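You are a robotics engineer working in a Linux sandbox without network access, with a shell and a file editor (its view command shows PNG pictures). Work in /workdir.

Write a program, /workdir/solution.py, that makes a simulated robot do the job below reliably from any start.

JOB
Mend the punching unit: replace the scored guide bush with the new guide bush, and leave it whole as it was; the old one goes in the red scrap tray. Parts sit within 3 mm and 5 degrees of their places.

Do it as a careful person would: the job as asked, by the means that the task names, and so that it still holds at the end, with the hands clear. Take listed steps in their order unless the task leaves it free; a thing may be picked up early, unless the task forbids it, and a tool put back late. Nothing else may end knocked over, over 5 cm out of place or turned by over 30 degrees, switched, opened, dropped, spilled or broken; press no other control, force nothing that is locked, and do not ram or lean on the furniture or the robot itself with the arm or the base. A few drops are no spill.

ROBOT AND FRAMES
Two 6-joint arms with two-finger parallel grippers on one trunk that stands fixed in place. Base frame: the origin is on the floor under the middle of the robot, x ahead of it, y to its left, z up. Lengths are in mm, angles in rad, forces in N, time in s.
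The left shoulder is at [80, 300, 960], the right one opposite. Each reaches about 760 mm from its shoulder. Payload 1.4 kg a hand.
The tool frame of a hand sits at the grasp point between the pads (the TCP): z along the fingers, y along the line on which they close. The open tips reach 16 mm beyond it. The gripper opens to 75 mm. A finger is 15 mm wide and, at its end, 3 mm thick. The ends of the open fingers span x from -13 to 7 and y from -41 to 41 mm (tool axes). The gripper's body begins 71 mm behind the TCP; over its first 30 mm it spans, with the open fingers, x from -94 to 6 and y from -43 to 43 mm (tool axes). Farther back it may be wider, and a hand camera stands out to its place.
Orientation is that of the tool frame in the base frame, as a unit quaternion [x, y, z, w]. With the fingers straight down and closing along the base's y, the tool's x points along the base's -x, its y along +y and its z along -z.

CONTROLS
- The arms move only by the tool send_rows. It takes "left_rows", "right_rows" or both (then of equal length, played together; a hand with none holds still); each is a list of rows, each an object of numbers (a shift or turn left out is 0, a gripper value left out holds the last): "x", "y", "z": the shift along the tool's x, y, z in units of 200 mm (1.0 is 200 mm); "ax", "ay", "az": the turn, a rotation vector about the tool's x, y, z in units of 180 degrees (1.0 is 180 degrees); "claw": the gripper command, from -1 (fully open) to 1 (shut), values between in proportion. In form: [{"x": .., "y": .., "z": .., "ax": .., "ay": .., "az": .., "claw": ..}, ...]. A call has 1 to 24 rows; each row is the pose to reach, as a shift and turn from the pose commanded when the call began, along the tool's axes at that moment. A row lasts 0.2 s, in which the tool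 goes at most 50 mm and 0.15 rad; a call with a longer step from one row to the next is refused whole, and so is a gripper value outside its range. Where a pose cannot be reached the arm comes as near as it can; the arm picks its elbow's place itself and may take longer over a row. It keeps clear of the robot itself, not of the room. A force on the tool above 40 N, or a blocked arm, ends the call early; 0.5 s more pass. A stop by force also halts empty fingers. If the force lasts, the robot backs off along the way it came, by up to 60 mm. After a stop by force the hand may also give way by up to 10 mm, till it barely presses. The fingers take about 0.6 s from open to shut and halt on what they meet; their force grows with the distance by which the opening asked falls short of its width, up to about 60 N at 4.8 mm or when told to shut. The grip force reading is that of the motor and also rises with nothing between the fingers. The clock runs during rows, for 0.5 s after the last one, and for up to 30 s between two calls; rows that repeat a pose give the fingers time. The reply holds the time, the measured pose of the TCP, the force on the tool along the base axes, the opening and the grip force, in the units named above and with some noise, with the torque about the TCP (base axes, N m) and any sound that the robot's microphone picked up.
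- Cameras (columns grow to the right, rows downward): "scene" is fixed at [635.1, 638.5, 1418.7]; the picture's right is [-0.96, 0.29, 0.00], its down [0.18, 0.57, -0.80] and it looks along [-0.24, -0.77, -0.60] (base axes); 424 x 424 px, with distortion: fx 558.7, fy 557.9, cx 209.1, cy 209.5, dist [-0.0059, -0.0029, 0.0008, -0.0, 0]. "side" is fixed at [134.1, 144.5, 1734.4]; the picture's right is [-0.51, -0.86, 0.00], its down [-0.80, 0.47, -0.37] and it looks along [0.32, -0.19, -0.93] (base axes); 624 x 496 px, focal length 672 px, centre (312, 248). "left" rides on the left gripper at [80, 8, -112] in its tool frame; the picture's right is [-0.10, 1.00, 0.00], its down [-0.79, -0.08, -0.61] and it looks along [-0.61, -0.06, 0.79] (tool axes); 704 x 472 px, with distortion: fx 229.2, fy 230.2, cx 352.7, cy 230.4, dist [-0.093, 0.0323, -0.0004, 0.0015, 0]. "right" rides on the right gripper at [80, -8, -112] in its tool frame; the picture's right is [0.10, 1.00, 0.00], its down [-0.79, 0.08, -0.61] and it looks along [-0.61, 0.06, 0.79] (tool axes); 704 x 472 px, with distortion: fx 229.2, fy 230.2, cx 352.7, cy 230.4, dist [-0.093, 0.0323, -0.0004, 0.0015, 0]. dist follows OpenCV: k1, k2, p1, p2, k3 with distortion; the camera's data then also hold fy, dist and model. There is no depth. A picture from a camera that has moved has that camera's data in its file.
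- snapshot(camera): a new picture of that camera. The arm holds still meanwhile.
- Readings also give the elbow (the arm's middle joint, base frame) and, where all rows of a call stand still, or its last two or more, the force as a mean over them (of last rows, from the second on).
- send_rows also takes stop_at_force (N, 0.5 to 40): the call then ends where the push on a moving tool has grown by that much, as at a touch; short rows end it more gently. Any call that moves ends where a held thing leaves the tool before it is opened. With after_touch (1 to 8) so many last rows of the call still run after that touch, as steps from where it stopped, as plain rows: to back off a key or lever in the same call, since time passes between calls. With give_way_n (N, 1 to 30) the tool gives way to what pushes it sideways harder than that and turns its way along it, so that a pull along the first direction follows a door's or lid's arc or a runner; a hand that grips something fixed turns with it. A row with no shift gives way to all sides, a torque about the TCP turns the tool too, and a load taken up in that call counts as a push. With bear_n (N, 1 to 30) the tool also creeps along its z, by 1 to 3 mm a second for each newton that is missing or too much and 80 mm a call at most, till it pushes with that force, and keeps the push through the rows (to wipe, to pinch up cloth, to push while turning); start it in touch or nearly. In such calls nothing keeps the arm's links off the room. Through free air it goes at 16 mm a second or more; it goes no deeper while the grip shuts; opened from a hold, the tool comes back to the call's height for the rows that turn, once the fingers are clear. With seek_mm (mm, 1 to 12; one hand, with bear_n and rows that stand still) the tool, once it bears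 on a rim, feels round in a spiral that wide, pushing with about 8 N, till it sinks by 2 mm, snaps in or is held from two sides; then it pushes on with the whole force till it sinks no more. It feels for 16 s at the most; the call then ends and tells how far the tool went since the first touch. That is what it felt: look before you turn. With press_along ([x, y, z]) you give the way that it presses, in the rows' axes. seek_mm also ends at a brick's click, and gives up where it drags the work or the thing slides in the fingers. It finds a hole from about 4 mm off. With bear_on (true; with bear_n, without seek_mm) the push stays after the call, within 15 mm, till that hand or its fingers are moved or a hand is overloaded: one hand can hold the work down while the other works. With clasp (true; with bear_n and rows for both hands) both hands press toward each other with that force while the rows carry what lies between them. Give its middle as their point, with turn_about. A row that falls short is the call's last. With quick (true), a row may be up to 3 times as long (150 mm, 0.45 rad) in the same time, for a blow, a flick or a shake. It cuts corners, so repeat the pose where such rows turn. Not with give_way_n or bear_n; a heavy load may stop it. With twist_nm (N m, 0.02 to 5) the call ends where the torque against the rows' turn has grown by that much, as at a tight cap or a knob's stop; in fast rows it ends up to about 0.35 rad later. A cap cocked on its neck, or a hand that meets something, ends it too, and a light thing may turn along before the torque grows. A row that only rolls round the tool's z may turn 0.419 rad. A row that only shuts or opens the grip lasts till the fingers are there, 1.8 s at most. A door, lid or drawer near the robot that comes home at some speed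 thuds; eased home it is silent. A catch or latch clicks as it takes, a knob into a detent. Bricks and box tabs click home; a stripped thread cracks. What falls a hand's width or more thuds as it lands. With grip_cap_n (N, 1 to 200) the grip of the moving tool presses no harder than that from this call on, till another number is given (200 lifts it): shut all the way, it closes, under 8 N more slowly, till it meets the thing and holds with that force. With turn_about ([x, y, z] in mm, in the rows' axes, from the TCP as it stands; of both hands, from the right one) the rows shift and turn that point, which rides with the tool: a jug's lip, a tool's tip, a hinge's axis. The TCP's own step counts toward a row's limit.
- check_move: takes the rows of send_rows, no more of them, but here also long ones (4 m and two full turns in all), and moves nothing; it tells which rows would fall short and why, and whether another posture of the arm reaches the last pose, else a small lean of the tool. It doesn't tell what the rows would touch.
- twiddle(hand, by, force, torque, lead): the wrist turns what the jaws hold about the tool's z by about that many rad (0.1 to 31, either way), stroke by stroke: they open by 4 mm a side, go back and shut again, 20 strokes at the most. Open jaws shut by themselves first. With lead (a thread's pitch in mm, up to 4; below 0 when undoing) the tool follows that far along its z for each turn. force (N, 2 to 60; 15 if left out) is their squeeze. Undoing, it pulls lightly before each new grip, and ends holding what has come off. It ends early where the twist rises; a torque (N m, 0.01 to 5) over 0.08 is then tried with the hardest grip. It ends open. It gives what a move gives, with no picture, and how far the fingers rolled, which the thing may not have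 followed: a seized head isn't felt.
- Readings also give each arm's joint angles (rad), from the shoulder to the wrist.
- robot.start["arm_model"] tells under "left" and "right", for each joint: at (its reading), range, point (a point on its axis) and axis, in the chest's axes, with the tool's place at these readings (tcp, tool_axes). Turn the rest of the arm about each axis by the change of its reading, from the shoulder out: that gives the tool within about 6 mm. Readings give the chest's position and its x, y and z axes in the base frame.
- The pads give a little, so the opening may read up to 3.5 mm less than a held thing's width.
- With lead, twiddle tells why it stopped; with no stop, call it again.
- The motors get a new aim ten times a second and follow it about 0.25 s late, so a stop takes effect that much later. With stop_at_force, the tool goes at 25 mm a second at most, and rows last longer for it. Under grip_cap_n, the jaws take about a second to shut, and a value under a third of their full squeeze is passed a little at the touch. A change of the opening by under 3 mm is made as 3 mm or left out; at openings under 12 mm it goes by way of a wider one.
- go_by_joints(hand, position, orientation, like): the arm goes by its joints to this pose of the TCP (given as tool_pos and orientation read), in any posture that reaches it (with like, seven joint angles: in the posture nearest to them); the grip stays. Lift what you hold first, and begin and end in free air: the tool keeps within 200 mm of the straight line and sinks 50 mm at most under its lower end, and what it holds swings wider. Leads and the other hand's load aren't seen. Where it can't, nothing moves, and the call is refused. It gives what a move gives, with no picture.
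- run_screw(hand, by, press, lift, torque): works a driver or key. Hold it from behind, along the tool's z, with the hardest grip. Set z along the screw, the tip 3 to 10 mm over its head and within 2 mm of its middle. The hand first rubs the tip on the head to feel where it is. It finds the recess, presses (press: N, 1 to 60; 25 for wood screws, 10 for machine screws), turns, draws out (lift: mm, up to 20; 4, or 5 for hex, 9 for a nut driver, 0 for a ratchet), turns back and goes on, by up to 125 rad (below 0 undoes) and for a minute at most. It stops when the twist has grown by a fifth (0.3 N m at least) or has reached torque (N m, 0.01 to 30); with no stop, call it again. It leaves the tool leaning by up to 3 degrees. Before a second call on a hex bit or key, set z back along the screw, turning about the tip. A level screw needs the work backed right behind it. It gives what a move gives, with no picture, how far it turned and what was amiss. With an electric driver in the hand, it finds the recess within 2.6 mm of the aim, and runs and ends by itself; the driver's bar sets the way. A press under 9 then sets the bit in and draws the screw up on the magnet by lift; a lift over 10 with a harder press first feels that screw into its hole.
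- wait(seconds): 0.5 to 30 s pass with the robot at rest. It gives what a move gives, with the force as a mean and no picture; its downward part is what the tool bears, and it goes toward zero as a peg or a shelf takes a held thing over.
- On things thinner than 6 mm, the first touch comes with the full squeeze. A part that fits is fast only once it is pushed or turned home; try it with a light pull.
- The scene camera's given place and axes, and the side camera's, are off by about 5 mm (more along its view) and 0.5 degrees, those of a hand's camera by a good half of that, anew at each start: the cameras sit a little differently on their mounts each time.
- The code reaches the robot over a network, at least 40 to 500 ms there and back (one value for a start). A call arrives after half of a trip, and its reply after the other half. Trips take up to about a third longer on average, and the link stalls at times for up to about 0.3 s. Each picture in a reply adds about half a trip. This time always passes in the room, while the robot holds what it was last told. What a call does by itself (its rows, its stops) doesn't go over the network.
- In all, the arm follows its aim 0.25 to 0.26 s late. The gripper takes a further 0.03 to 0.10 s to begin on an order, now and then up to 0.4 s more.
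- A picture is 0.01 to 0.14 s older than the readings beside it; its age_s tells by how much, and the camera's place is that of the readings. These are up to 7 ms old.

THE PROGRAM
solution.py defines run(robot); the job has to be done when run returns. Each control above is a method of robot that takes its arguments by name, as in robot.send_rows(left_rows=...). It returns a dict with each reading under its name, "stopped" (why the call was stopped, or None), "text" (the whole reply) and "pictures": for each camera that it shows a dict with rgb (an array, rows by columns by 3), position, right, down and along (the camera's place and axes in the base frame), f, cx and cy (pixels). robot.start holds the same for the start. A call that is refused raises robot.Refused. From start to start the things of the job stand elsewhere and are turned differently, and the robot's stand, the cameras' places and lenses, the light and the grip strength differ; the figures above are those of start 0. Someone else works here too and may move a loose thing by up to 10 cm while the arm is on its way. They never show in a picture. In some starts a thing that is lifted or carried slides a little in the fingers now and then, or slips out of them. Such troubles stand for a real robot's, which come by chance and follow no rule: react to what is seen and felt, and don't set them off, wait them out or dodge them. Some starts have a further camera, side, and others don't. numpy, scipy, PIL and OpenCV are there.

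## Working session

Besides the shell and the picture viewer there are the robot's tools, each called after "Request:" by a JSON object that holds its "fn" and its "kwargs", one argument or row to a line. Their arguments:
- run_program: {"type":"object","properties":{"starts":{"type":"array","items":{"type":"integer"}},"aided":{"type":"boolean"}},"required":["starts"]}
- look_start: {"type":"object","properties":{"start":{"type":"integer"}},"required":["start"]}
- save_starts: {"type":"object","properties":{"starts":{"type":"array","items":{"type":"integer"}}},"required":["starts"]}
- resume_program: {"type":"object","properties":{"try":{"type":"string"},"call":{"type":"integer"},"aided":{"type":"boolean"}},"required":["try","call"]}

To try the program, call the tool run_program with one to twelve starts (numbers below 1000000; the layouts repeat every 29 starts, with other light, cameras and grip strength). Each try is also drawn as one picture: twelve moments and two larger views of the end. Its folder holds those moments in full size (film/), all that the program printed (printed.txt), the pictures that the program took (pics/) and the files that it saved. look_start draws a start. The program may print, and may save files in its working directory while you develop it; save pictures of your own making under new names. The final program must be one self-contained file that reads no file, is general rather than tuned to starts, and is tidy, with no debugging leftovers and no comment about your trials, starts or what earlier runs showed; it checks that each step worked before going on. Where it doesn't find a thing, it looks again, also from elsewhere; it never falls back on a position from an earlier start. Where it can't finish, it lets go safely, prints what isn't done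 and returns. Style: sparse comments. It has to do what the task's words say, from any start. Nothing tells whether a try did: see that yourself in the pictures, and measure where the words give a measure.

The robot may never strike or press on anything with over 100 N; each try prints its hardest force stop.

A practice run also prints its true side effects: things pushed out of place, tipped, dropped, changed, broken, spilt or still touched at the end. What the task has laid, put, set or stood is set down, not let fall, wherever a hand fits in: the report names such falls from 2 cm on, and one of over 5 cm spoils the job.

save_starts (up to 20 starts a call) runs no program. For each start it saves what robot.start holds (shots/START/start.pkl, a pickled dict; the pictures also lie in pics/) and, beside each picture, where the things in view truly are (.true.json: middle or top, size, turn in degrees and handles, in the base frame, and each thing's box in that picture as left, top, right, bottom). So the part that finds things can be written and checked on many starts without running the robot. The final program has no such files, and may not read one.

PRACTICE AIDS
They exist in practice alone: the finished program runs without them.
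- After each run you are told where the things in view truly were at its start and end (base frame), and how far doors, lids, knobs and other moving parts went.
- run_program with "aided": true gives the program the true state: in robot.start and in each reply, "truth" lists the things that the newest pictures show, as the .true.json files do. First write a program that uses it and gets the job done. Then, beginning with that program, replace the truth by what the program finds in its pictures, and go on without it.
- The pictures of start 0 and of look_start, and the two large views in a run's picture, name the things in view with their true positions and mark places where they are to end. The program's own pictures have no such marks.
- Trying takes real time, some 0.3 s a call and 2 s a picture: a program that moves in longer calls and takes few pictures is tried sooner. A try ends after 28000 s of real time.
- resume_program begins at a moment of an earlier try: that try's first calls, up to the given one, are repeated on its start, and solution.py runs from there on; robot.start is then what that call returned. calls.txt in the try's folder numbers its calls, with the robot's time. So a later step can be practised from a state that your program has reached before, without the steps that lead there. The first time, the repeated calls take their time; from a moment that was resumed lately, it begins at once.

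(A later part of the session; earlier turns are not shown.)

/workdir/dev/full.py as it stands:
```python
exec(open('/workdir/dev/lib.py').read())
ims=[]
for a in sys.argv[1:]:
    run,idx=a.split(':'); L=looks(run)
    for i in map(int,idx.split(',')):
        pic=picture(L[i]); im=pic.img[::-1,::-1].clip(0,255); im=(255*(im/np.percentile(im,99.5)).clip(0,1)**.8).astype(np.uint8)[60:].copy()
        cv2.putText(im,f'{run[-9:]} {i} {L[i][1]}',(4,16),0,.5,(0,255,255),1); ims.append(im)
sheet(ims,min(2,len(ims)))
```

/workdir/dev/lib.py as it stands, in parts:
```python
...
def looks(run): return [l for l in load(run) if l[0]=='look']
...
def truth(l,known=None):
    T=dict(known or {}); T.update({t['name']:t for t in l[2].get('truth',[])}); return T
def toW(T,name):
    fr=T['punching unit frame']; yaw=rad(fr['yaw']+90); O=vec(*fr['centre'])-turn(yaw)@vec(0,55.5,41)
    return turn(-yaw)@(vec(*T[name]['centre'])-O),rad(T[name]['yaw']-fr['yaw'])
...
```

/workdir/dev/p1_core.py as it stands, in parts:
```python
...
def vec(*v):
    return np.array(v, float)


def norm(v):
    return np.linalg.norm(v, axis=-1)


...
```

```bash
cd /workdir; ls runs | tail -30; ls runs/024_start16 ; du -sh runs; df -h . | tail -1
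```

```text
009_start9
010_start0
011_start0
012_start0
013_start0
014_start0
015_start0
016_start0
017_start0
018_start0
019_start0
020_start0
021_start0
022_start0
023_start0
023_start1
023_start2
023_start3
024_start16
024_start17
024_start18
024_start22
024_start25
024_start27
024_start28
024_start3
024_start4
024_start5
024_start7
024_start9
calls.txt
film
film.png
log.pkl
pics
printed.txt
solution.py
tape.pkl
3.5G	runs
/dev/vda        252G  5.3G   76G   7% /
```

```bash
cd /workdir; python3 dev/show.py 024_start16 | grep -n "" | tail -32 | cut -c1-900
```

```text
36:(2.3 0.6 74.2)F4 (2.1 1.4 76.5)F4 (2.3 0.6 78.2)F4 (2.3 1.2 79.3)F4 32 c125 wring 1.00/262 tcp(0.1 0.8 141.6) g33.7 part(2.0 1.1 84.3) tilt(-0.3 -0.2) err(0.9 -0.5 4.8) T1 
37:(2.0 0.8 84.4)F3 33 c128 lift 0.97/237 tcp(-3.6 -2.2 149.9) g33.7 part(-3.1 -1.9 92.6) tilt(1.1 0.3) err(1.4 -0.3 4.1) T2 held 0.61 99 (-4.2 -1.3 -0.0) (0.3 0.4 -0.0)
38:34 c131 over 0.95/111 tcp(-36.8 207.5 97.0) g33.7 part(-37.1 206.6 39.5) tilt(-1.8 -0.7) err(-1.9 -4.3 3.0) T1 held 0.69 113 (-0.0 0.2 -0.1) (0.9 -0.4 0.0)|seek 0.83 0.6 129 (-7.8 221.3 -0.3)
39:35 c141 down 0.76/87 tcp(-37.0 205.1 65.1) g33.7 part(-39.0 203.2 7.5) tilt(-0.1 0.4) err(-2.1 -4.1 3.0) T1 
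40:   plan new bush (14.3 18.0 -2.5)
41:36 c146 hover 0.99/258 tcp(-86.9 -143.7 97.6) g57.7 seek 0.76 0.81 143 (-87.9 -140.2 -0.1)
42:37 c148 align 0.96/235 tcp(-89.7 -141.7 71.9) g57.7 seek 0.73 0.76 138 (-87.6 -139.9 -0.1)
43:38 c154 around 0.96/227 tcp(-90.6 -138.9 57.0) g57.7 seek 0.7 0.77 141 (-87.7 -139.8 -0.2)
44:39 c156 gripped 0.95/226 tcp(-90.5 -139.4 56.0) g35.1 
45:40 c158 lift 0.97/236 tcp(-95.3 -139.2 77.4) g35.1 part(-93.4 -139.3 21.3) tilt(0.9 -0.0) err(0.1 0.2 -0.2) T1 held 0.84 128 (0.2 -0.2 -0.0) (-0.3 -0.5 0.0)
46:41 c161 over 0.99/245 tcp(-6.5 -3.1 152.0) g35.1 part(-3.7 -2.9 95.9) tilt(0.2 0.6) err(-1.6 -1.1 0.4) T1 held 0.87 132 (0.3 0.2 -0.0) (0.0 -0.8 0.0)
47:42 c165 aim 0.98/244 tcp(-3.7 -1.0 144.2) g35.1 part(-0.5 -0.3 88.1) tilt(0.0 0.2) err(-0.5 -0.7 0.6) T0 held 0.91 139 (0.0 -0.0 -0.0) (0.0 -0.7 0.0)
48:(-1.6 0.5 -3.4) (-1.2 2.8 -5.4) (-1.8 -2.4 -8.7) (-1.0 -2.8 73.3)F4 (-1.6 -0.7 65.4)F3 (-2.3 0.3 60.4)F3 (-1.8 -0.7 53.6)F3 43 c176 wring 0.99/230 tcp(-4.2 -0.4 104.8) g35.1 part(-1.7 0.2 48.6) tilt(0.9 -0.0) err(-1.3 -0.3 0.1) T0 
49:(-1.7 0.4 49.1)F3 (-0.3 -1.1 44.8)F3 44 c179 home 0.99/223 tcp(-3.9 -1.3 100.4) g35.1 part(-1.2 -0.4 44.2) tilt(0.6 0.1) err(-0.9 -0.9 0.7) T0 
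50:   plan spring (21.2 18.0 28.5)
51:45 c184 hover 0.92/219 tcp(-3.9 104.0 151.9) g53.3 seek 0.9 0.86 113 (-0.3 102.4 82.0)
52:46 c186 align 0.98/233 tcp(-3.7 104.6 125.2) g53.3 seek 0.9 0.87 115 (-0.3 102.7 82.1)
53:47 c192 around 1.00/239 tcp(-3.1 100.5 109.7) g53.3 seek 0.86 0.87 115 (-0.4 102.5 82.1)
54:48 c194 gripped 1.00/245 tcp(-2.7 99.8 109.7) g30.0 
55:49 c196 lift 1.00/251 tcp(-5.9 98.2 123.5) g30.0 part(-3.4 99.6 95.7) tilt(0.8 0.5) err(-1.2 -0.7 -0.3) T1 held 0.85 96 (0.0 0.2 0.0) (0.1 0.1 -0.0)
56:50 c198 over 0.98/261 tcp(-4.4 -3.7 142.3) g30.0 part(-1.3 -2.5 114.7) tilt(0.2 -0.0) err(-1.3 -0.0 0.7) T1 held 0.9 102 (0.2 0.1 0.0) (0.3 -0.6 -0.0)
57:51 c202 aim 0.98/258 tcp(-3.0 -3.4 133.8) g30.0 part(0.4 -2.1 106.2) tilt(0.1 -0.0) err(-0.6 -0.6 0.2) T1 held 0.88 100 (-0.1 -0.1 0.0) (0.3 -0.5 -0.0)
58:(0.6 -0.2 0.8) (0.6 1.1 0.8) (0.4 -3.8 0.6) (0.3 1.2 0.6) (0.1 -2.8 0.5) (0.2 1.5 0.4) (-0.0 -3.3 0.3) (-0.3 2.4 0.6) (-0.3 -3.5 0.4) (-0.9 3.0 0.5) (-1.9 -3.3 -1.5) (-1.6 2.5 -1.2) (-1.3 -2.7 -1.3) (-1.3 2.7 -1.5) (-0.6 -3.5 -1.7) (-0.6 2.9 -1.4) (-0.2 -3.0 -1.5) (-0.6 2.5 -1.3) (-0.5 -2.8 -1.9) (-0.5 2.5 -1.7) (-0.8 -2.8 -1.8) (-0.9 2.6 -1.6) (-0.8 -3.1 -1.8) (-0.9 2.8 -1.7) (-0.9 -3.5 -1.9) (-0.7 2.6 -1.5) (-0.6 -3.5 -1.9) (-0.6 2.7 -1.6) (-0.3 -3.1 -1.7) (-0.1 2.5 -1.5) (-0.2 -3.4 -1.8) (-0.3 2.9 -1.7) (-0.2 -3.1 -1.8) (-0.6 2.9 -1.8) (-0.8 -3.8 -2.2) (-0.7 2.6 -2.0) (-0.8 -3.8 -2.1) (-1.0 2.6 -1.9) (-0.9 -3.7 -1.8) (-1.3 2.8 -2.1) (-1.1 -3.9 -2.2) (-1.1 2.8 -2.2) (-0.7 -3.4 -2.2) (-0.2 2.6 -2.2) 52 c253 lift 0.99/258 tcp(-4.2 -1.3 131.8) g30.0 part(-1.2 -0.2 104.2) tilt(0.6 0.2) err(-1.1 0.3 0.1) T1 held 0.95 107 (0.0 0.1 0.0) (0.4 -0.5 -0.0)
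59:53 c256 over 0.98/261 tcp(-4.2 -1.3 141.1) g30.0 part(-1.2 -0.1 113.5) tilt(0.7 0.2) err(-1.0 0.5 0.5) T1 held 0.9 102 (-0.0 -0.0 0.0) (0.4 -0.5 -0.0)
60:54 c260 aim 0.98/257 tcp(-4.5 -1.5 133.0) g30.0 part(-1.3 -0.2 105.4) tilt(0.3 0.0) err(-1.2 0.3 0.4) T1 held 0.9 102 (-0.0 -0.0 0.0) (0.4 -0.5 -0.0)
61:(-1.4 0.3 -2.0) (-1.2 3.4 -2.5) (-0.9 -1.1 -2.8) (-1.2 3.2 -2.6) (-1.1 -1.4 -2.7) (-1.2 3.0 -2.3) (-1.2 -1.5 -2.8) (-1.2 3.4 -2.5) (-1.1 -1.8 -2.7) (-1.1 3.0 -2.8) (-1.0 -1.9 -2.5) (-0.5 4.1 -2.2) (0.2 -1.8 -2.3) (0.2 3.7 -2.5) (0.1 -2.0 -2.7) (0.0 3.1 -2.6) (0.2 -2.0 -2.3) (-0.0 3.9 -2.7) (-0.0 -2.1 -2.8) (0.1 4.0 -2.5) (-0.2 -2.1 -2.8) (-0.3 4.1 -2.7) (-0.2 -2.2 -2.5) (-0.5 4.1 -2.3) (-0.5 -2.1 -2.8) (-0.4 4.0 -2.7) (0.1 -2.0 -2.4) (-0.1 4.2 -2.4) (0.1 -2.1 -2.6) (0.3 4.0 -2.5) (0.4 -2.2 -2.7) (0.3 4.1 -3.0) (0.1 -1.9 -2.7) (0.3 3.9 -2.6) (-0.0 -2.4 -3.0) (-0.4 4.2 -2.5) (-0.4 -2.1 -3.2) (-0.7 3.3 -2.8) (-0.5 -2.2 -2.8) (-0.8 4.1 -2.6) (-1.1 -1.9 -2.9) (-1.0 4.1 -2.8) (-0.5 -2.1 -2.7) (-0.3 4.1 -2.9) 55 c311 lift 0.98/259 tcp(-3.8 -2.0 140.0) g30.0 part(-0.7 -0.7 112.4) tilt(0.4 -0.0) err(-0.6 -0.2 0.4) T1 held 0.88 100 (0.0 -0.1 0.0) (0.2 -0.6 -0.0)
62:56 c313 over 0.98/259 tcp(-3.7 -1.8 143.0) g30.0 part(-0.7 -0.7 115.4) tilt(0.5 0.0) err(-0.5 -0.2 0.4) T1 held 0.86 97 (0.0 -0.1 0.0) (0.1 -0.6 -0.0)
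63:57 c317 aim 0.99/259 tcp(-3.6 -1.7 134.4) g30.0 part(-0.4 -0.6 106.8) tilt(0.1 -0.2) err(-0.3 -1.1 -0.2) T1 held 0.88 99 (-0.0 0.1 0.0) (0.2 -0.6 -0.0)
64:(-1.0 -1.0 -2.9) (-0.9 1.1 -2.7) (-0.8 -2.9 -3.0) (-0.9 1.4 -3.0) (-0.8 -3.2 -2.9) (-0.8 1.7 -3.2) (-0.7 -2.9 -2.8) (-0.8 1.8 -3.1) (-0.8 -3.4 -3.2) (-0.6 2.0 -3.0) (-0.7 -3.5 -3.1) (-0.2 2.4 -3.0) (0.2 -3.9 -3.0) (0.3 2.1 -2.8) (0.5 -2.8 -2.9) (0.3 2.3 -3.0) (0.6 -3.0 -3.1) (0.5 2.2 -2.8) (0.3 -3.5 -2.8) (0.2 2.1 -2.9) (-0.1 -3.8 -3.1) (0.0 2.3 -3.3) (-0.4 -3.9 -3.5) (-0.3 2.3 -3.1) (-0.5 -3.8 -3.2) (-0.5 2.4 -3.3) (0.1 -4.0 -3.1) (0.1 2.2 -2.9) (0.2 -4.0 -3.3) (0.5 2.2 -2.8) (0.3 -3.5 -3.1) (0.5 2.5 -3.1) (0.6 -3.4 -3.1) (0.3 2.1 -3.0) (0.0 -4.1 -2.9) (0.0 2.3 -3.1) (-0.0 -3.8 -3.2) (-0.4 2.3 -3.3) (-0.6 -3.7 -3.5) (-1.0 2.3 -3.4) (-0.7 -3.9 -3.5) (-0.6 2.7 -3.3) (-0.3 -3.9 -3.2) (0.1 2.5 -3.1) 58 c368 lift 0.99/259 tcp(-3.6 -1.8 137.6) g30.0 part(-0.4 -0.7 110.0) tilt(0.2 0.1) err(-1.4 0.8 0.0) T0 held 0.9 102 (-0.0 0.1 0.0) (0.4 -0.5 0.0)
65:59 c370 over 0.98/259 tcp(-3.2 -1.1 143.0) g30.0 part(-0.1 0.2 115.4) tilt(0.3 -0.0) err(-1.0 0.6 0.4) T1 held 0.85 96 (0.1 -0.2 -0.0) (0.1 -0.6 -0.0)
66:60 c374 aim 0.99/258 tcp(-3.7 -1.3 133.6) g30.0 part(-0.5 -0.3 106.0) tilt(0.2 -0.1) err(-0.5 0.2 -0.0) T1 held 0.91 103 (-0.0 0.1 0.0) (0.3 -0.6 -0.0)
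67:(-0.8 -1.1 -2.6) (-0.5 1.6 -3.2) (-0.8 -2.1 -3.4) (-0.8 2.0 -3.4) (-0.7 -2.2 -3.3) (-0.7 3.0 -3.4) (-0.6 -2.4 -3.4) (-1.0 2.9 -3.5) (-0.6 -2.5 -3.2) (-0.5 3.3 -3.5) (-0.3 -2.7 -3.3) (-0.1 3.2 -3.4) (0.3 -2.9 -3.6) (0.3 3.4 -3.6) (0.4 -2.6 -3.4) (0.4 3.3 -3.5) (0.4 -2.6 -3.8) (0.3 3.1 -3.6) (0.4 -2.8 -3.5) (0.1 3.4 -3.7) (0.1 -3.4 -3.7) (-0.2 3.6 -3.5) (-0.2 -3.1 -3.5) (-0.4 3.5 -3.7) (-0.1 -3.1 -3.8) (-0.2 3.8 -3.4) (-0.2 -3.0 -4.0) (0.1 3.8 -3.5) (0.6 -2.9 -3.7) (0.5 3.6 -3.6) (0.5 -3.2 -3.9) (0.8 3.5 -3.6) (0.6 -3.1 -3.7) (0.5 3.5 -3.7) (0.3 -2.9 -3.8) (0.2 3.4 -3.7) (-0.1 -3.1 -4.1) (-0.3 3.7 -3.7) (-0.8 -2.8 -3.9) (-0.9 3.9 -3.8) (-0.7 -2.8 -3.9) (-0.7 4.0 -3.8) (-0.2 -2.9 -3.8) (-0.1 4.0 -3.9) 61 c425 lift 0.98/260 tcp(-3.7 -1.9 137.5) g30.0 part(-0.5 -0.6 109.9) tilt(0.1 -0.4) err(-1.4 0.8 -0.1) T1 held 0.88 100 (-0.0 0.1 0.0) (0.4 -0.6 -0.0)
```

```bash
cd /workdir; python3 dev/show.py 024_start28 | tail -32 | cut -c1-400
```

```text
39 c148 over 0.98/241 tcp(-5.1 -4.0 152.6) g35.3 part(-2.7 -2.1 94.8) tilt(0.7 0.6) err(0.6 1.7 -1.7) T2 held 0.82 126 (0.1 0.1 0.0) (1.3 0.2 -0.0)
40 c152 aim 0.98/239 tcp(-3.1 -3.7 145.7) g35.3 part(-0.0 -1.3 87.9) tilt(0.1 0.3) err(1.0 1.3 -0.6) T2 held 0.8 123 (0.0 0.1 0.0) (1.5 0.1 -0.0)
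(-1.6 -0.8 -1.9) (-1.6 1.9 -2.3) (-1.7 -2.5 -2.4) (-1.5 2.3 -2.0) (-1.4 -2.5 -2.0) (-0.8 5.3 -2.5) (-0.5 -2.3 -2.9) (-0.4 3.4 -2.7) (-0.6 -2.1 -2.6) (-0.4 3.6 -2.7) (0.5 -2.6 -4.2) (0.2 3.6 -6.9) (-0.2 -1.9 -7.4) (0.5 -1.8 74.6)F4 (0.3 -0.1 73.5)F5 (-0.9 0.6 71.7)F6 (-0.4 0.1 70.1)F7 41 c173 wring 0.99/237 tcp(-3.0 -2.8 126.9) g35.3 part(0.2 0.1 69.2) tilt(0.4 -0.5) err(0.3 0.4 -1.3) T2 
(-0.1 -0.2 69.0)F8 (0.0 -0.5 67.6)F9 (-0.8 0.6 65.8)F10 (-0.1 -0.3 64.0)F10 42 c178 wring 0.99/232 tcp(-3.0 -2.4 120.3) g35.3 part(0.1 0.5 62.6) tilt(0.4 -0.5) err(0.3 0.7 -0.9) T2 
(-0.3 0.2 62.8)F11 (0.4 -0.3 60.1)F11 (0.2 0.4 57.3)F11 (0.4 -0.9 55.1)F12 43 c183 wring 0.99/228 tcp(-3.1 -2.0 110.0) g35.3 part(0.1 0.7 52.2) tilt(0.4 -0.3) err(0.2 1.0 -1.3) T2 
(-0.2 0.5 52.3)F12 (0.9 -0.5 49.6)F12 (-0.1 1.0 47.0)F12 (0.6 0.1 44.2)F12 44 c188 home 0.99/218 tcp(-2.7 -1.8 101.4) g35.3 part(0.3 1.1 43.7) tilt(0.1 0.0) err(0.3 0.6 -0.8) T2 
   plan spring (21.2 18.0 33.8)
45 c193 hover 0.93/204 tcp(-4.5 105.4 155.2) g53.4 seek 0.84 0.89 118 (-2.1 104.8 82.0)
46 c195 align 0.99/208 tcp(-1.9 106.0 130.9) g53.4 seek 0.83 0.89 117 (-2.2 104.5 82.0)
47 c200 around 1.00/219 tcp(-3.6 102.1 110.4) g53.4 seek 0.88 0.85 112 (-2.2 104.4 82.1)
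48 c202 gripped 1.00/220 tcp(-3.6 101.9 110.2) g30.0 
49 c204 lift 1.00/225 tcp(-5.0 100.7 125.2) g30.0 part(-3.3 101.8 97.0) tilt(0.8 0.5) err(-1.1 -1.5 -0.0) T1 held 0.96 110 (0.3 0.4 0.0) (0.2 -0.4 0.0)
50 c206 over 0.98/255 tcp(-3.2 -1.9 139.4) g30.0 part(-0.7 -0.7 111.2) tilt(0.3 0.0) err(-0.6 -0.2 0.2) T1 held 0.9 103 (-0.0 -0.2 0.0) (0.0 -0.4 0.0)
51 c210 aim 0.98/256 tcp(-0.9 -0.8 135.9) g30.0 part(1.7 0.3 107.7) tilt(-0.1 -0.2) err(-0.3 -0.2 -0.3) T0 held 0.89 102 (0.0 0.0 0.0) (0.0 -0.5 -0.0)
(-0.3 -1.1 0.0) (-0.1 1.5 0.0) (-0.7 -4.1 -1.8) (-1.4 2.0 -3.9) (-1.2 -3.4 -5.3) (0.2 -3.6 93.7)F4 (0.1 -1.9 92.1)F5 52 c221 home 0.98/247 tcp(-1.8 -1.1 119.9) g30.0 part(0.8 0.1 91.7) tilt(0.1 -0.2) err(-0.2 -0.4 -0.3) T0 
   plan punch (14.0 18.0 10.7)
53 c226 hover 0.98/250 tcp(12.9 -91.8 149.0) g56.0 seek 0.48 0.4 93 (7.1 -86.3 0.1)|seek 0.22 0.25 58 (22.8 -100.9 0.0)
54 c228 view 0.92/243 tcp(-118.7 -115.7 295.9) g56.0 seek 0.44 0.51 121 (9.1 -85.6 -0.0)
   plan punch (14.0 18.0 11.5)
55 c230 hover 0.99/254 tcp(-0.9 -92.3 139.8) g56.0 seek 0.48 0.46 107 (6.3 -86.6 0.0)
56 c232 align 0.99/246 tcp(4.9 -87.1 63.9) g56.0 seek 0.51 0.44 72 (11.9 -91.0 -0.0)|seek 0.13 0.21 35 (24.1 -73.3 0.1)
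   plan punch (14.0 18.0 11.4)
57 c235 hover 0.99/253 tcp(3.9 -86.5 145.1) g56.0 seek 0.5 0.4 92 (6.5 -86.9 0.0)|seek 0.17 0.25 58 (19.8 -100.9 -0.0)
58 c237 view 0.93/246 tcp(-126.3 -110.5 295.5) g56.0 seek 0.48 0.51 121 (9.5 -87.2 -0.0)
   plan punch (14.0 18.0 11.2)
59 c239 hover 0.98/252 tcp(-0.9 -86.8 142.8) g56.0 seek 0.48 0.48 111 (6.6 -87.1 0.0)
60 c241 align 0.99/246 tcp(4.5 -88.0 62.4) g56.0 seek 0.53 0.47 77 (11.9 -91.0 -0.1)
61 c247 around 1.00/237 tcp(7.4 -93.2 48.6) g56.0 seek 0.47 0.56 74 (12.0 -91.0 -0.0)
62 c249 align 0.98/243 tcp(10.6 -92.1 63.6) g56.0 seek 0.49 0.26 48 (7.5 -87.9 0.0)|seek 0.18 0.28 45 (28.3 -80.9 0.0)
   plan punch (14.0 18.0 10.7)
63 c252 hover 0.98/252 tcp(8.7 -91.4 143.9) g56.0 seek 0.5 0.4 93 (6.6 -86.6 -0.0)|seek 0.19 0.23 54 (19.7 -101.7 -0.0)
64 c254 view 0.92/243 tcp(-122.2 -114.2 294.6) g56.0 seek 0.44 0.5 119 (8.7 -85.9 -0.0)
```

```bash
cd /workdir; cat > dev/tr.py <<'E'
exec(open('/workdir/dev/lib.py').read())
run=sys.argv[1]; a,b=int(sys.argv[2]),int(sys.argv[3]); names=sys.argv[4].split(',')
T={}
for k,l in enumerate(looks(run)):
    T=truth(l,T)
    if a<=k<b:
        now=truth(l)
        print(k,l[1],*[f"{n}:{toW(T,n)[0]} t{T[n].get('tilt')}" for n in now if any(n.startswith(x) for x in names)])
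E
python3 dev/tr.py 024_start16 42 62 guide,stripper; python3 dev/tr.py 024_start28 8 14 punch,spring\ collar,tool;  python3 dev/tr.py 024_start28 52 56 punch,spring\ collar,tool; python3 dev/show.py 024_start27 | tail -16 | cut -c1-600; python3 dev/full.py 024_start28:53,56
```

```text
42 aim guide bush:[  0.    0.5 115. ] t0 stripper spring:[  0.  103.5  99. ] t0
43 wring guide bush:[ 0.   0.5 76. ] t0 stripper spring:[  0.  103.5  99. ] t0
44 home guide bush:[ 0.   0.5 71. ] t0 stripper spring:[  0.  103.5  99. ] t0
45 hover guide bush:[ 0.   0.5 71. ] t0 stripper spring:[  0.  103.5  99. ] t0
46 align guide bush:[ 0.   0.5 71. ] t0 stripper spring:[  0.  103.5  99. ] t0
47 around guide bush:[ 0.   0.5 71. ] t0 stripper spring:[  0.  103.5  99. ] t0
48 gripped guide bush:[ 0.   0.5 71. ] t0 stripper spring:[  1.  102.5  99. ] t1
49 lift guide bush:[ 0.   0.5 71. ] t0 stripper spring:[ -2.  100.5 113. ] t1
50 over guide bush:[ 0.   0.5 71. ] t0 stripper spring:[  0.   -2.5 131. ] t1
51 aim guide bush:[ 0.   0.5 71. ] t0 stripper spring:[  1.   -1.5 123. ] t1
52 lift guide bush:[ 0.  -0.5 79. ] t0 stripper spring:[  0.   -0.5 121. ] t1
53 over guide bush:[ 0.  -0.5 89. ] t0 stripper spring:[  0.   -0.5 130. ] t1
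54 aim guide bush:[ 0.  -0.5 81. ] t1 stripper spring:[  0.   -0.5 122. ] t1
55 lift guide bush:[ 0.   0.5 88. ] t0 stripper spring:[  0.   -0.5 129. ] t1
56 over guide bush:[ 0.   0.5 91. ] t0 stripper spring:[  0.   -0.5 132. ] t1
57 aim guide bush:[ 0.   0.5 82. ] t0 stripper spring:[  0.    0.5 124. ] t1
58 lift guide bush:[ 0.  -0.5 86. ] t0 stripper spring:[  1.   -1.5 127. ] t0
59 over guide bush:[ 0.  -0.5 91. ] t0 stripper spring:[  1.   -0.5 132. ] t1
60 aim guide bush:[ 0.  -0.5 82. ] t0 stripper spring:[  0.   -0.5 123. ] t1
61 lift guide bush:[ 0.  -0.5 86. ] t0 stripper spring:[  1.   -1.5 127. ] t1
8 over spring collar:[ 20.  -84.5 132. ] t1 tool block:[-20.  -93.5  15. ] t0 punching unit frame:[ 0.  55.5 41. ] t0
9 aim spring collar:[ 16.  -93.5 122. ] t1 tool block:[-20.  -93.5  15. ] t0 punching unit frame:[ 0.  55.5 41. ] t0
10 dip spring collar:[ 14.  -94.5 110. ] t1 tool block:[-20.  -93.5  15. ] t0 punching unit frame:[ 0.  55.5 41. ] t0
11 dip spring collar:[ 14.  -94.5 103. ] t1 tool block:[-20.  -93.5  15. ] t0 punching unit frame:[ 0.  55.5 41. ] t0
12 lower spring collar:[ 15.  -92.5  46. ] t1 tool block:[-20.  -93.5  15. ] t0 punching unit frame:[ 0.  55.5 41. ] t0
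13 down spring collar:[ 12.  -92.5  35. ] t1 tool block:[-20.  -93.5  15. ] t0 punching unit frame:[ 0.  55.5 41. ] t0
52 home spring collar:[ 12.  -91.5  35. ] t0 punching unit frame:[ 0.  55.5 41. ] t0 tool block:[-20.  -92.5  15. ] t0
53 hover spring collar:[ 12.  -91.5  35. ] t0 tool block:[-20.  -92.5  15. ] t0 punching unit frame:[ 0.  55.5 41. ] t0
54 view spring collar:[ 12.  -91.5  35. ] t0 tool block:[-20.  -92.5  15. ] t0 punching unit frame:[ 0.  55.5 41. ] t0
55 hover spring collar:[ 12.  -91.5  35. ] t0 tool block:[-20.  -92.5  15. ] t0 punching unit frame:[ 0.  55.5 41. ] t0
46 c197 align 0.92/209 tcp(-4.2 110.3 124.6) g53.4 seek 0.9 0.82 108 (-2.6 109.2 82.0)
47 c203 around 0.89/166 tcp(-5.7 111.6 109.6) g53.4 seek 0.89 0.83 110 (-2.7 109.0 82.0)
48 c205 gripped 0.91/200 tcp(-5.9 112.3 109.2) g29.9 
49 c207 lift 0.88/196 tcp(-5.2 111.3 130.5) g29.9 part(-2.1 107.8 103.3) tilt(-0.2 0.3) err(-0.0 -0.7 -0.7) T0 held 0.78 87 (0.1 -0.1 0.0) (-0.4 -0.3 0.0)
50 c209 over 0.95/159 tcp(-0.9 4.9 142.0) g29.9 part(1.6 1.1 114.8) tilt(0.1 -0.1) err(0.2 0.7 -0.2) T0 held 0.82 90 (-0.1 -0.2 0.0) (-0.6 -0.2 0.0)
51 c213 aim 0.96/162 tcp(-3.1 2.4 133.8) g29.9 part(-0.6 -1.6 106.6) tilt(-0.0 -0.1) err(0.1 0.1 -0.4) T0 held 0.74 80 (0.1 -0.2 0.0) (-0.8 -0.3 -0.0)
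(-1.0 0.5 -2.5) (-0.9 1.5 -2.8) (-1.2 -2.0 -2.6) (-1.1 1.9 -2.7) (-1.3 -2.4 -2.8) (-1.0 2.1 -2.7) (-1.3 -2.4 -2.5) (-0.8 2.4 -2.7) (-1.5 -2.6 -3.0) (-1.0 2.6 -3.0) (-1.2 -2.4 -2.8) (-0.8 3.3 -2.9) (-0.2 -2.9 -2.5) (0.3 2.9 -2.8) (-0.0 -2.7 -2.9) (0.4 3.0 -3.0) (0.1 -2.5 -2.7) (0.2 3.1 -3.1) (-0.0 -2.6 -3.2) (0.1 3.0 -3.2) (-0.3 -2.6 -3.2) (-0.0 2.9 -3.3) (-0.7 -3.1 -2.9) (-0.3 3.5 -3.1) (-0.6 -3.2 -3.2) (-0.2 3.1 -3.3) (-0.3 -3.2 -3.3) (0.4 3.1 -3.1) (-0.2 -3.3 -3.0) (0.7 2.8 -3.3) (-0.0 -2.9 -3.2) (0.9 2.9 -2.8) (-0.0 -2.8 -3.2) (0.6 2.9 -2.9) (-0.2 -2.9 -3.4) (0.1 3.1 -3.4) (-0.5 -2.7 -3.3) 
53 c267 over 0.95/161 tcp(-3.4 4.8 140.0) g29.9 part(-1.3 0.8 112.9) tilt(0.7 -0.5) err(-0.4 -0.4 -0.1) T1 held 0.86 95 (0.0 0.3 0.0) (-0.6 -0.1 0.0)
54 c271 aim 0.95/163 tcp(-3.3 4.8 133.3) g29.9 part(-1.1 1.1 106.2) tilt(0.6 -0.5) err(-1.0 0.6 0.2) T1 held 0.86 95 (-0.0 0.0 0.0) (-0.5 -0.2 0.0)
(-2.0 0.4 -1.6) (-1.4 2.6 -3.3) (-1.4 -1.4 -3.1) (-1.4 2.8 -3.3) (-1.5 -1.6 -2.9) (-1.4 2.7 -3.4) (-1.5 -1.6 -3.1) (-1.1 3.6 -3.3) (-0.9 -2.6 -3.1) (-0.8 3.4 -3.7) (-0.6 -2.7 -3.6) (-0.2 3.2 -3.4) (-0.0 -2.4 -3.1) (0.3 2.9 -3.2) (-0.1 -2.2 -3.2) (0.3 3.1 -3.6) (-0.1 -2.3 -3.2) (0.2 3.2 -3.3) (-0.4 -2.3 -3.3) (-0.0 3.3 -3.5) (-0.5 -2.1 -3.6) (-0.4 3.6 -3.7) (-0.4 -2.3 -3.5) (-0.3 3.2 -3.6) (-0.7 -2.5 -3.4) (-0.3 3.6 -3.5) (-0.8 -2.3 -3.4) (0.2 3.4 -3.5) (0.1 -2.3 -3.6) (0.5 3.4 -3.0) (0.1 -2.3 -3.2) (0.1 3.4 -3.6) (0.0 -2.1 -3.4) (0.2 3.5 -3.5) (-0.1 -2.2 -3.1) (-0.2 3.3 -3.7) (-0.9 -2.6 -3.5) 
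56 c324 over 0.96/159 tcp(-2.7 3.9 142.8) g29.9 part(-0.3 0.1 115.8) tilt(0.0 -0.1) err(-0.3 1.1 -0.2) T0 held 0.79 87 (-0.2 -0.2 0.0) (-0.7 -0.1 0.0)
57 c328 aim 0.95/162 tcp(-3.2 4.7 131.8) g29.9 part(-1.1 0.8 104.8) tilt(0.1 -0.3) err(-1.0 0.4 -0.2) T0 held 0.81 89 (0.1 0.2 0.0) (-0.6 -0.2 0.0)
(-1.9 -0.7 -3.2) (-1.6 1.0 -3.6) (-1.4 -2.8 -3.5) (-1.3 1.5 -3.6) (-1.4 -3.0 -3.4) (-1.1 2.0 -3.7) (-1.2 -2.9 -3.6) (-1.0 1.9 -3.8) (-1.3 -3.3 -3.7) (-1.0 1.9 -3.7) (-1.0 -3.2 -3.6) (-0.3 1.8 -3.8) (-0.1 -3.8 -3.1) (0.1 1.6 -3.8) (0.0 -3.9 -3.4) (0.2 1.6 -3.7) (-0.1 -3.4 -3.4) (0.1 1.6 -3.7) (-0.1 -3.6 -3.7) (0.1 1.6 -3.7) (-0.7 -3.7 -3.8) (-0.1 2.0 -3.6) (-0.7 -3.7 -3.6) (-0.3 1.9 -3.7) (-0.8 -3.7 -4.0) (-0.1 1.8 -3.7) (-0.5 -3.7 -3.8) (0.0 1.8 -3.7) (0.3 -3.6 -3.4) (0.7 1.7 -3.6) (-0.1 -3.7 -3.4) (0.4 1.8 -3.4) (-0.3 -3.5 -3.8) (0.1 1.7 -3.5) (-0.4 -3.8 -3.8) (0.1 2.0 -3.9) (-0.7 -3.7 -3.8) 
59 c381 over 0.94/155 tcp(-2.2 3.7 143.1) g29.9 part(-0.1 -0.5 116.2) tilt(0.1 0.2) err(-0.7 -0.0 0.2) T0 held 0.83 91 (0.0 0.2 0.0) (-0.6 -0.1 0.0)
60 c385 aim 0.95/159 tcp(-2.5 3.8 132.1) g29.9 part(-0.2 -0.2 105.2) tilt(-0.1 0.2) err(-0.9 0.3 0.2) T0 held 0.82 91 (0.0 0.1 0.0) (-0.5 -0.2 -0.0)
(-1.5 0.3 -2.5) (-1.3 3.5 -3.9) (-1.1 -0.4 -3.7) (-1.3 3.6 -3.8) (-1.4 -0.6 -3.8) (-1.2 3.3 -3.7) (-1.0 -2.3 -3.7) (-0.7 2.4 -3.8) (-1.2 -2.4 -3.8) (-0.8 3.4 -3.9) (-0.4 -2.2 -3.7) (-0.3 3.3 -3.8) (-0.5 -2.1 -3.3) (0.3 3.2 -3.6) (-0.3 -2.1 -3.6) (0.2 3.3 -3.5) (0.0 -2.4 -3.4) (0.2 3.3 -3.7) (-0.4 -2.0 -3.5) (0.1 3.4 -3.9) (-0.5 -2.3 -3.7) (-0.4 3.7 -4.0) (-0.7 -2.1 -3.9) (-0.3 3.7 -3.8) (-0.6 -2.0 -3.7) (-0.5 3.4 -4.1) (-0.4 -2.0 -3.8) (0.3 3.3 -3.9) (-0.2 -1.9 -3.6) (0.5 3.4 -3.7) (-0.0 -2.1 -3.7) (0.2 3.6 -4.0) (-0.0 -1.9 -3.9) (0.2 3.6 -4.0) (-0.3 -2.0 -4.0) (-0.4 3.7 -4.3) (-0.5 -2.1 -4.1)
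```

View /tmp/v.png

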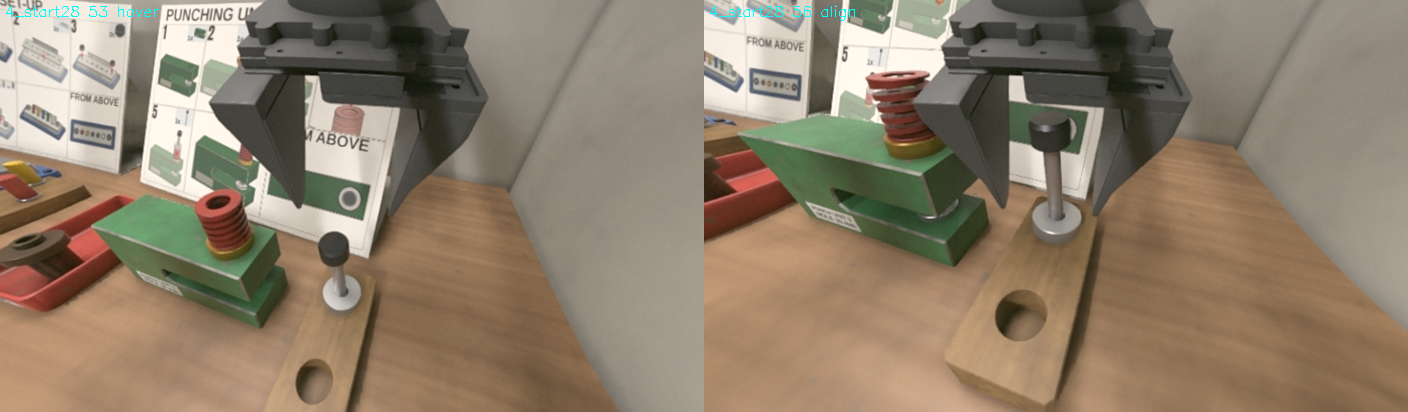

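```bash
cd /workdir; cat > dev/slides.py <<'E'
exec(open('/workdir/dev/lib.py').read())
NAME={'punch':('spring collar',85),'spring':('stripper spring',17),'scored bush':('scored guide bush',27.5),'new bush':('guide bush',27.5)}
for run in sys.argv[1:]:
    T={}; last={}; out=[]; prev=None
    for k,l in enumerate(looks(run)):
        T=truth(l,T); d=l[4]; now=truth(l)
        if 'punching unit frame' not in T: continue
        for n,t in now.items():
            c=vec(*t['centre'])
            if n in last and norm(c-last[n])>6 and n not in('spring collar','stripper spring','scored guide bush','punch') and not (n=='guide bush' and any(x[4]['held']=='new bush' for x in [l])): out.append(f"MOVED {k} {n} {c-last[n]}")
            last[n]=c
        if d['held']:
            n,h=NAME[d['held']]
            if n in now:
                R,p=d['things'][d['held']]; e=p+R[:,2]*h-toW(T,n)[0]; tl=T[n].get('tilt'); own=np.degrees(np.arccos(R[2,2]))
                key=(d['held'],)
                if prev and prev[0]==d['held'] and (abs(e[2]-prev[1][2])>1.8 or abs((tl-own)-prev[2])>3): out.append(f"{k} {l[1]} {d['held']} e{e} T{tl}/{own:.0f}")
                prev=(d['held'],e,tl-own)
        else: prev=None
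    print(run,*out,sep='\n   ')
E
python3 dev/slides.py $(ls runs | grep -E '^02[234]')
```

```text
Traceback (most recent call last):
  File "/workdir/dev/slides.py", line 9, in <module>
    c=vec(*t['centre'])
           ~^^^^^^^^^^
KeyError: 'centre'
```

```bash
cd /workdir; for r in 022_start0 023_start0 024_start18; do echo == $r; python3 dev/show.py $r 0 9999 s | grep -B7 -A1 "left the tool" | cut -c1-260; done; cat runs/024_start18/printed.txt | head
```

```text
== 022_start0
26 c110 align 0.99/244 tcp(-3.4 -0.5 119.1) g52.5 
      c111 n3 t132 tcp(-3.1 -0.4 118.2) lag(1.7 -1.3 6.4) F(-1.2 -1.1 1.9) Mz-0.03 g30.4  
      c112 n2 t133 tcp(-2.7 -0.4 118.8) lag(-0.5 -0.6 -1.1) F(3.6 1.7 0.9) Mz-0.01 g30.4  
27 c113 gripped 0.99/249 tcp(-3.2 -0.4 117.9) g30.4 
      c114 n6 t135 tcp(-4.4 -0.7 134.6) lag(-3.8 -1.5 -14.2) F(-0.6 0.2 -2.9) Mz0.03 g30.4  
28 c115 lift 0.98/256 tcp(-4.2 -0.7 134.9) g30.4 part(-1.6 0.3 109.0) tilt(0.6 0.2) err(-0.4 -1.1 -0.0) T1 held 0.9 103 (-0.7 -0.1 0.0) (0.1 -0.6 0.0)
      c116 n1 t136 tcp(-4.5 -1.8 140.7) lag(-3.5 -1.4 -13.8) F(0.4 0.1 -3.5) Mz0.03 g30.4  
      c117 n7 t138 tcp(-1.9 62.6 144.8) lag(1.0 -44.2 20.5) F(-0.5 0.0 -0.5) Mz-0.02 g0.0 stopped in row 4 (right hand): the held thing left the tool; the commanded pose is now the measured one 
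== 023_start0
      c184 n1 t246 tcp(-7.1 100.9 111.2) lag(-0.0 1.6 7.9) F(-0.3 -0.3 0.7) Mz-0.06 g53.5  
      c185 n1 t247 tcp(-7.5 100.7 109.8) lag(0.1 1.4 8.6) F(0.1 1.2 1.3) Mz0.03 g53.5  
43 c186 around 1.00/241 tcp(-7.9 100.6 109.7) g53.5 seek 0.88 0.84 111 (-5.7 102.6 82.1)
      c187 n3 t249 tcp(-7.5 100.5 109.6) lag(0.1 1.3 8.4) F(-1.5 0.3 3.5) Mz-0.02 g30.0  
44 c188 gripped 1.00/241 tcp(-7.9 100.4 109.7) g30.0 
      c189 n6 t251 tcp(-9.9 98.3 124.6) lag(-5.3 -2.5 -17.1) F(-0.6 0.0 -2.7) Mz-0.01 g30.0  
45 c190 lift 0.98/246 tcp(-10.6 98.3 122.8) g30.0 part(-8.5 99.8 95.1) tilt(0.9 0.5) err(-1.2 -1.6 0.1) T1 held 0.96 108 (0.3 0.5 0.1) (0.3 -0.5 -0.0)
      c191 n14 t254 tcp(-2.6 31.8 144.9) lag(-3.3 34.1 -6.7) F(0.9 0.8 0.0) Mz0.0 g0.0 stopped in row 10 (right hand): the held thing left the tool; the commanded pose is now the measured one 
   drop the spring slipped out of the fingers
== 024_start18
      c78 n1 t150 tcp(-2.1 3.8 119.2) lag(-2.3 -1.3 5.5) F(-2.3 0.7 0.0) Mz-0.01 g52.7  
21 c79 around 0.98/171 tcp(-2.5 2.7 121.0) g52.7 
      c80 n3 t152 tcp(-2.3 2.9 120.5) lag(-1.8 -1.1 5.6) F(-1.1 -0.3 1.8) Mz-0.01 g29.8  
22 c81 gripped 0.97/168 tcp(-2.2 2.5 121.0) g29.8 
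      c82 n6 t154 tcp(-1.3 2.8 139.1) lag(-4.0 -1.1 -15.5) F(-0.7 0.6 -3.5) Mz0.01 g29.8  
23 c83 lift 0.97/166 tcp(-1.7 2.3 138.5) g29.8 part(0.2 -0.2 109.4) tilt(0.2 -0.3) err(0.3 -0.6 0.4) T0 held 0.85 99 (-0.6 0.6 0.0) (-0.2 -0.4 -0.0)
      c84 n1 t155 tcp(-1.7 2.2 143.7) lag(-2.7 -1.5 -6.0) F(-6.4 1.6 -2.7) Mz-0.03 g29.8  
      c85 n14 t157 tcp(-2.3 44.3 146.1) lag(39.9 -48.0 10.4) F(0.5 -0.1 -0.5) Mz0.0 g0.0 stopped in row 5 (left hand): the held thing left the tool; the commanded pose is now the measured one 
   drop the spring slipped out of the fingers
Not done: the spring slipped out of the fingers
```

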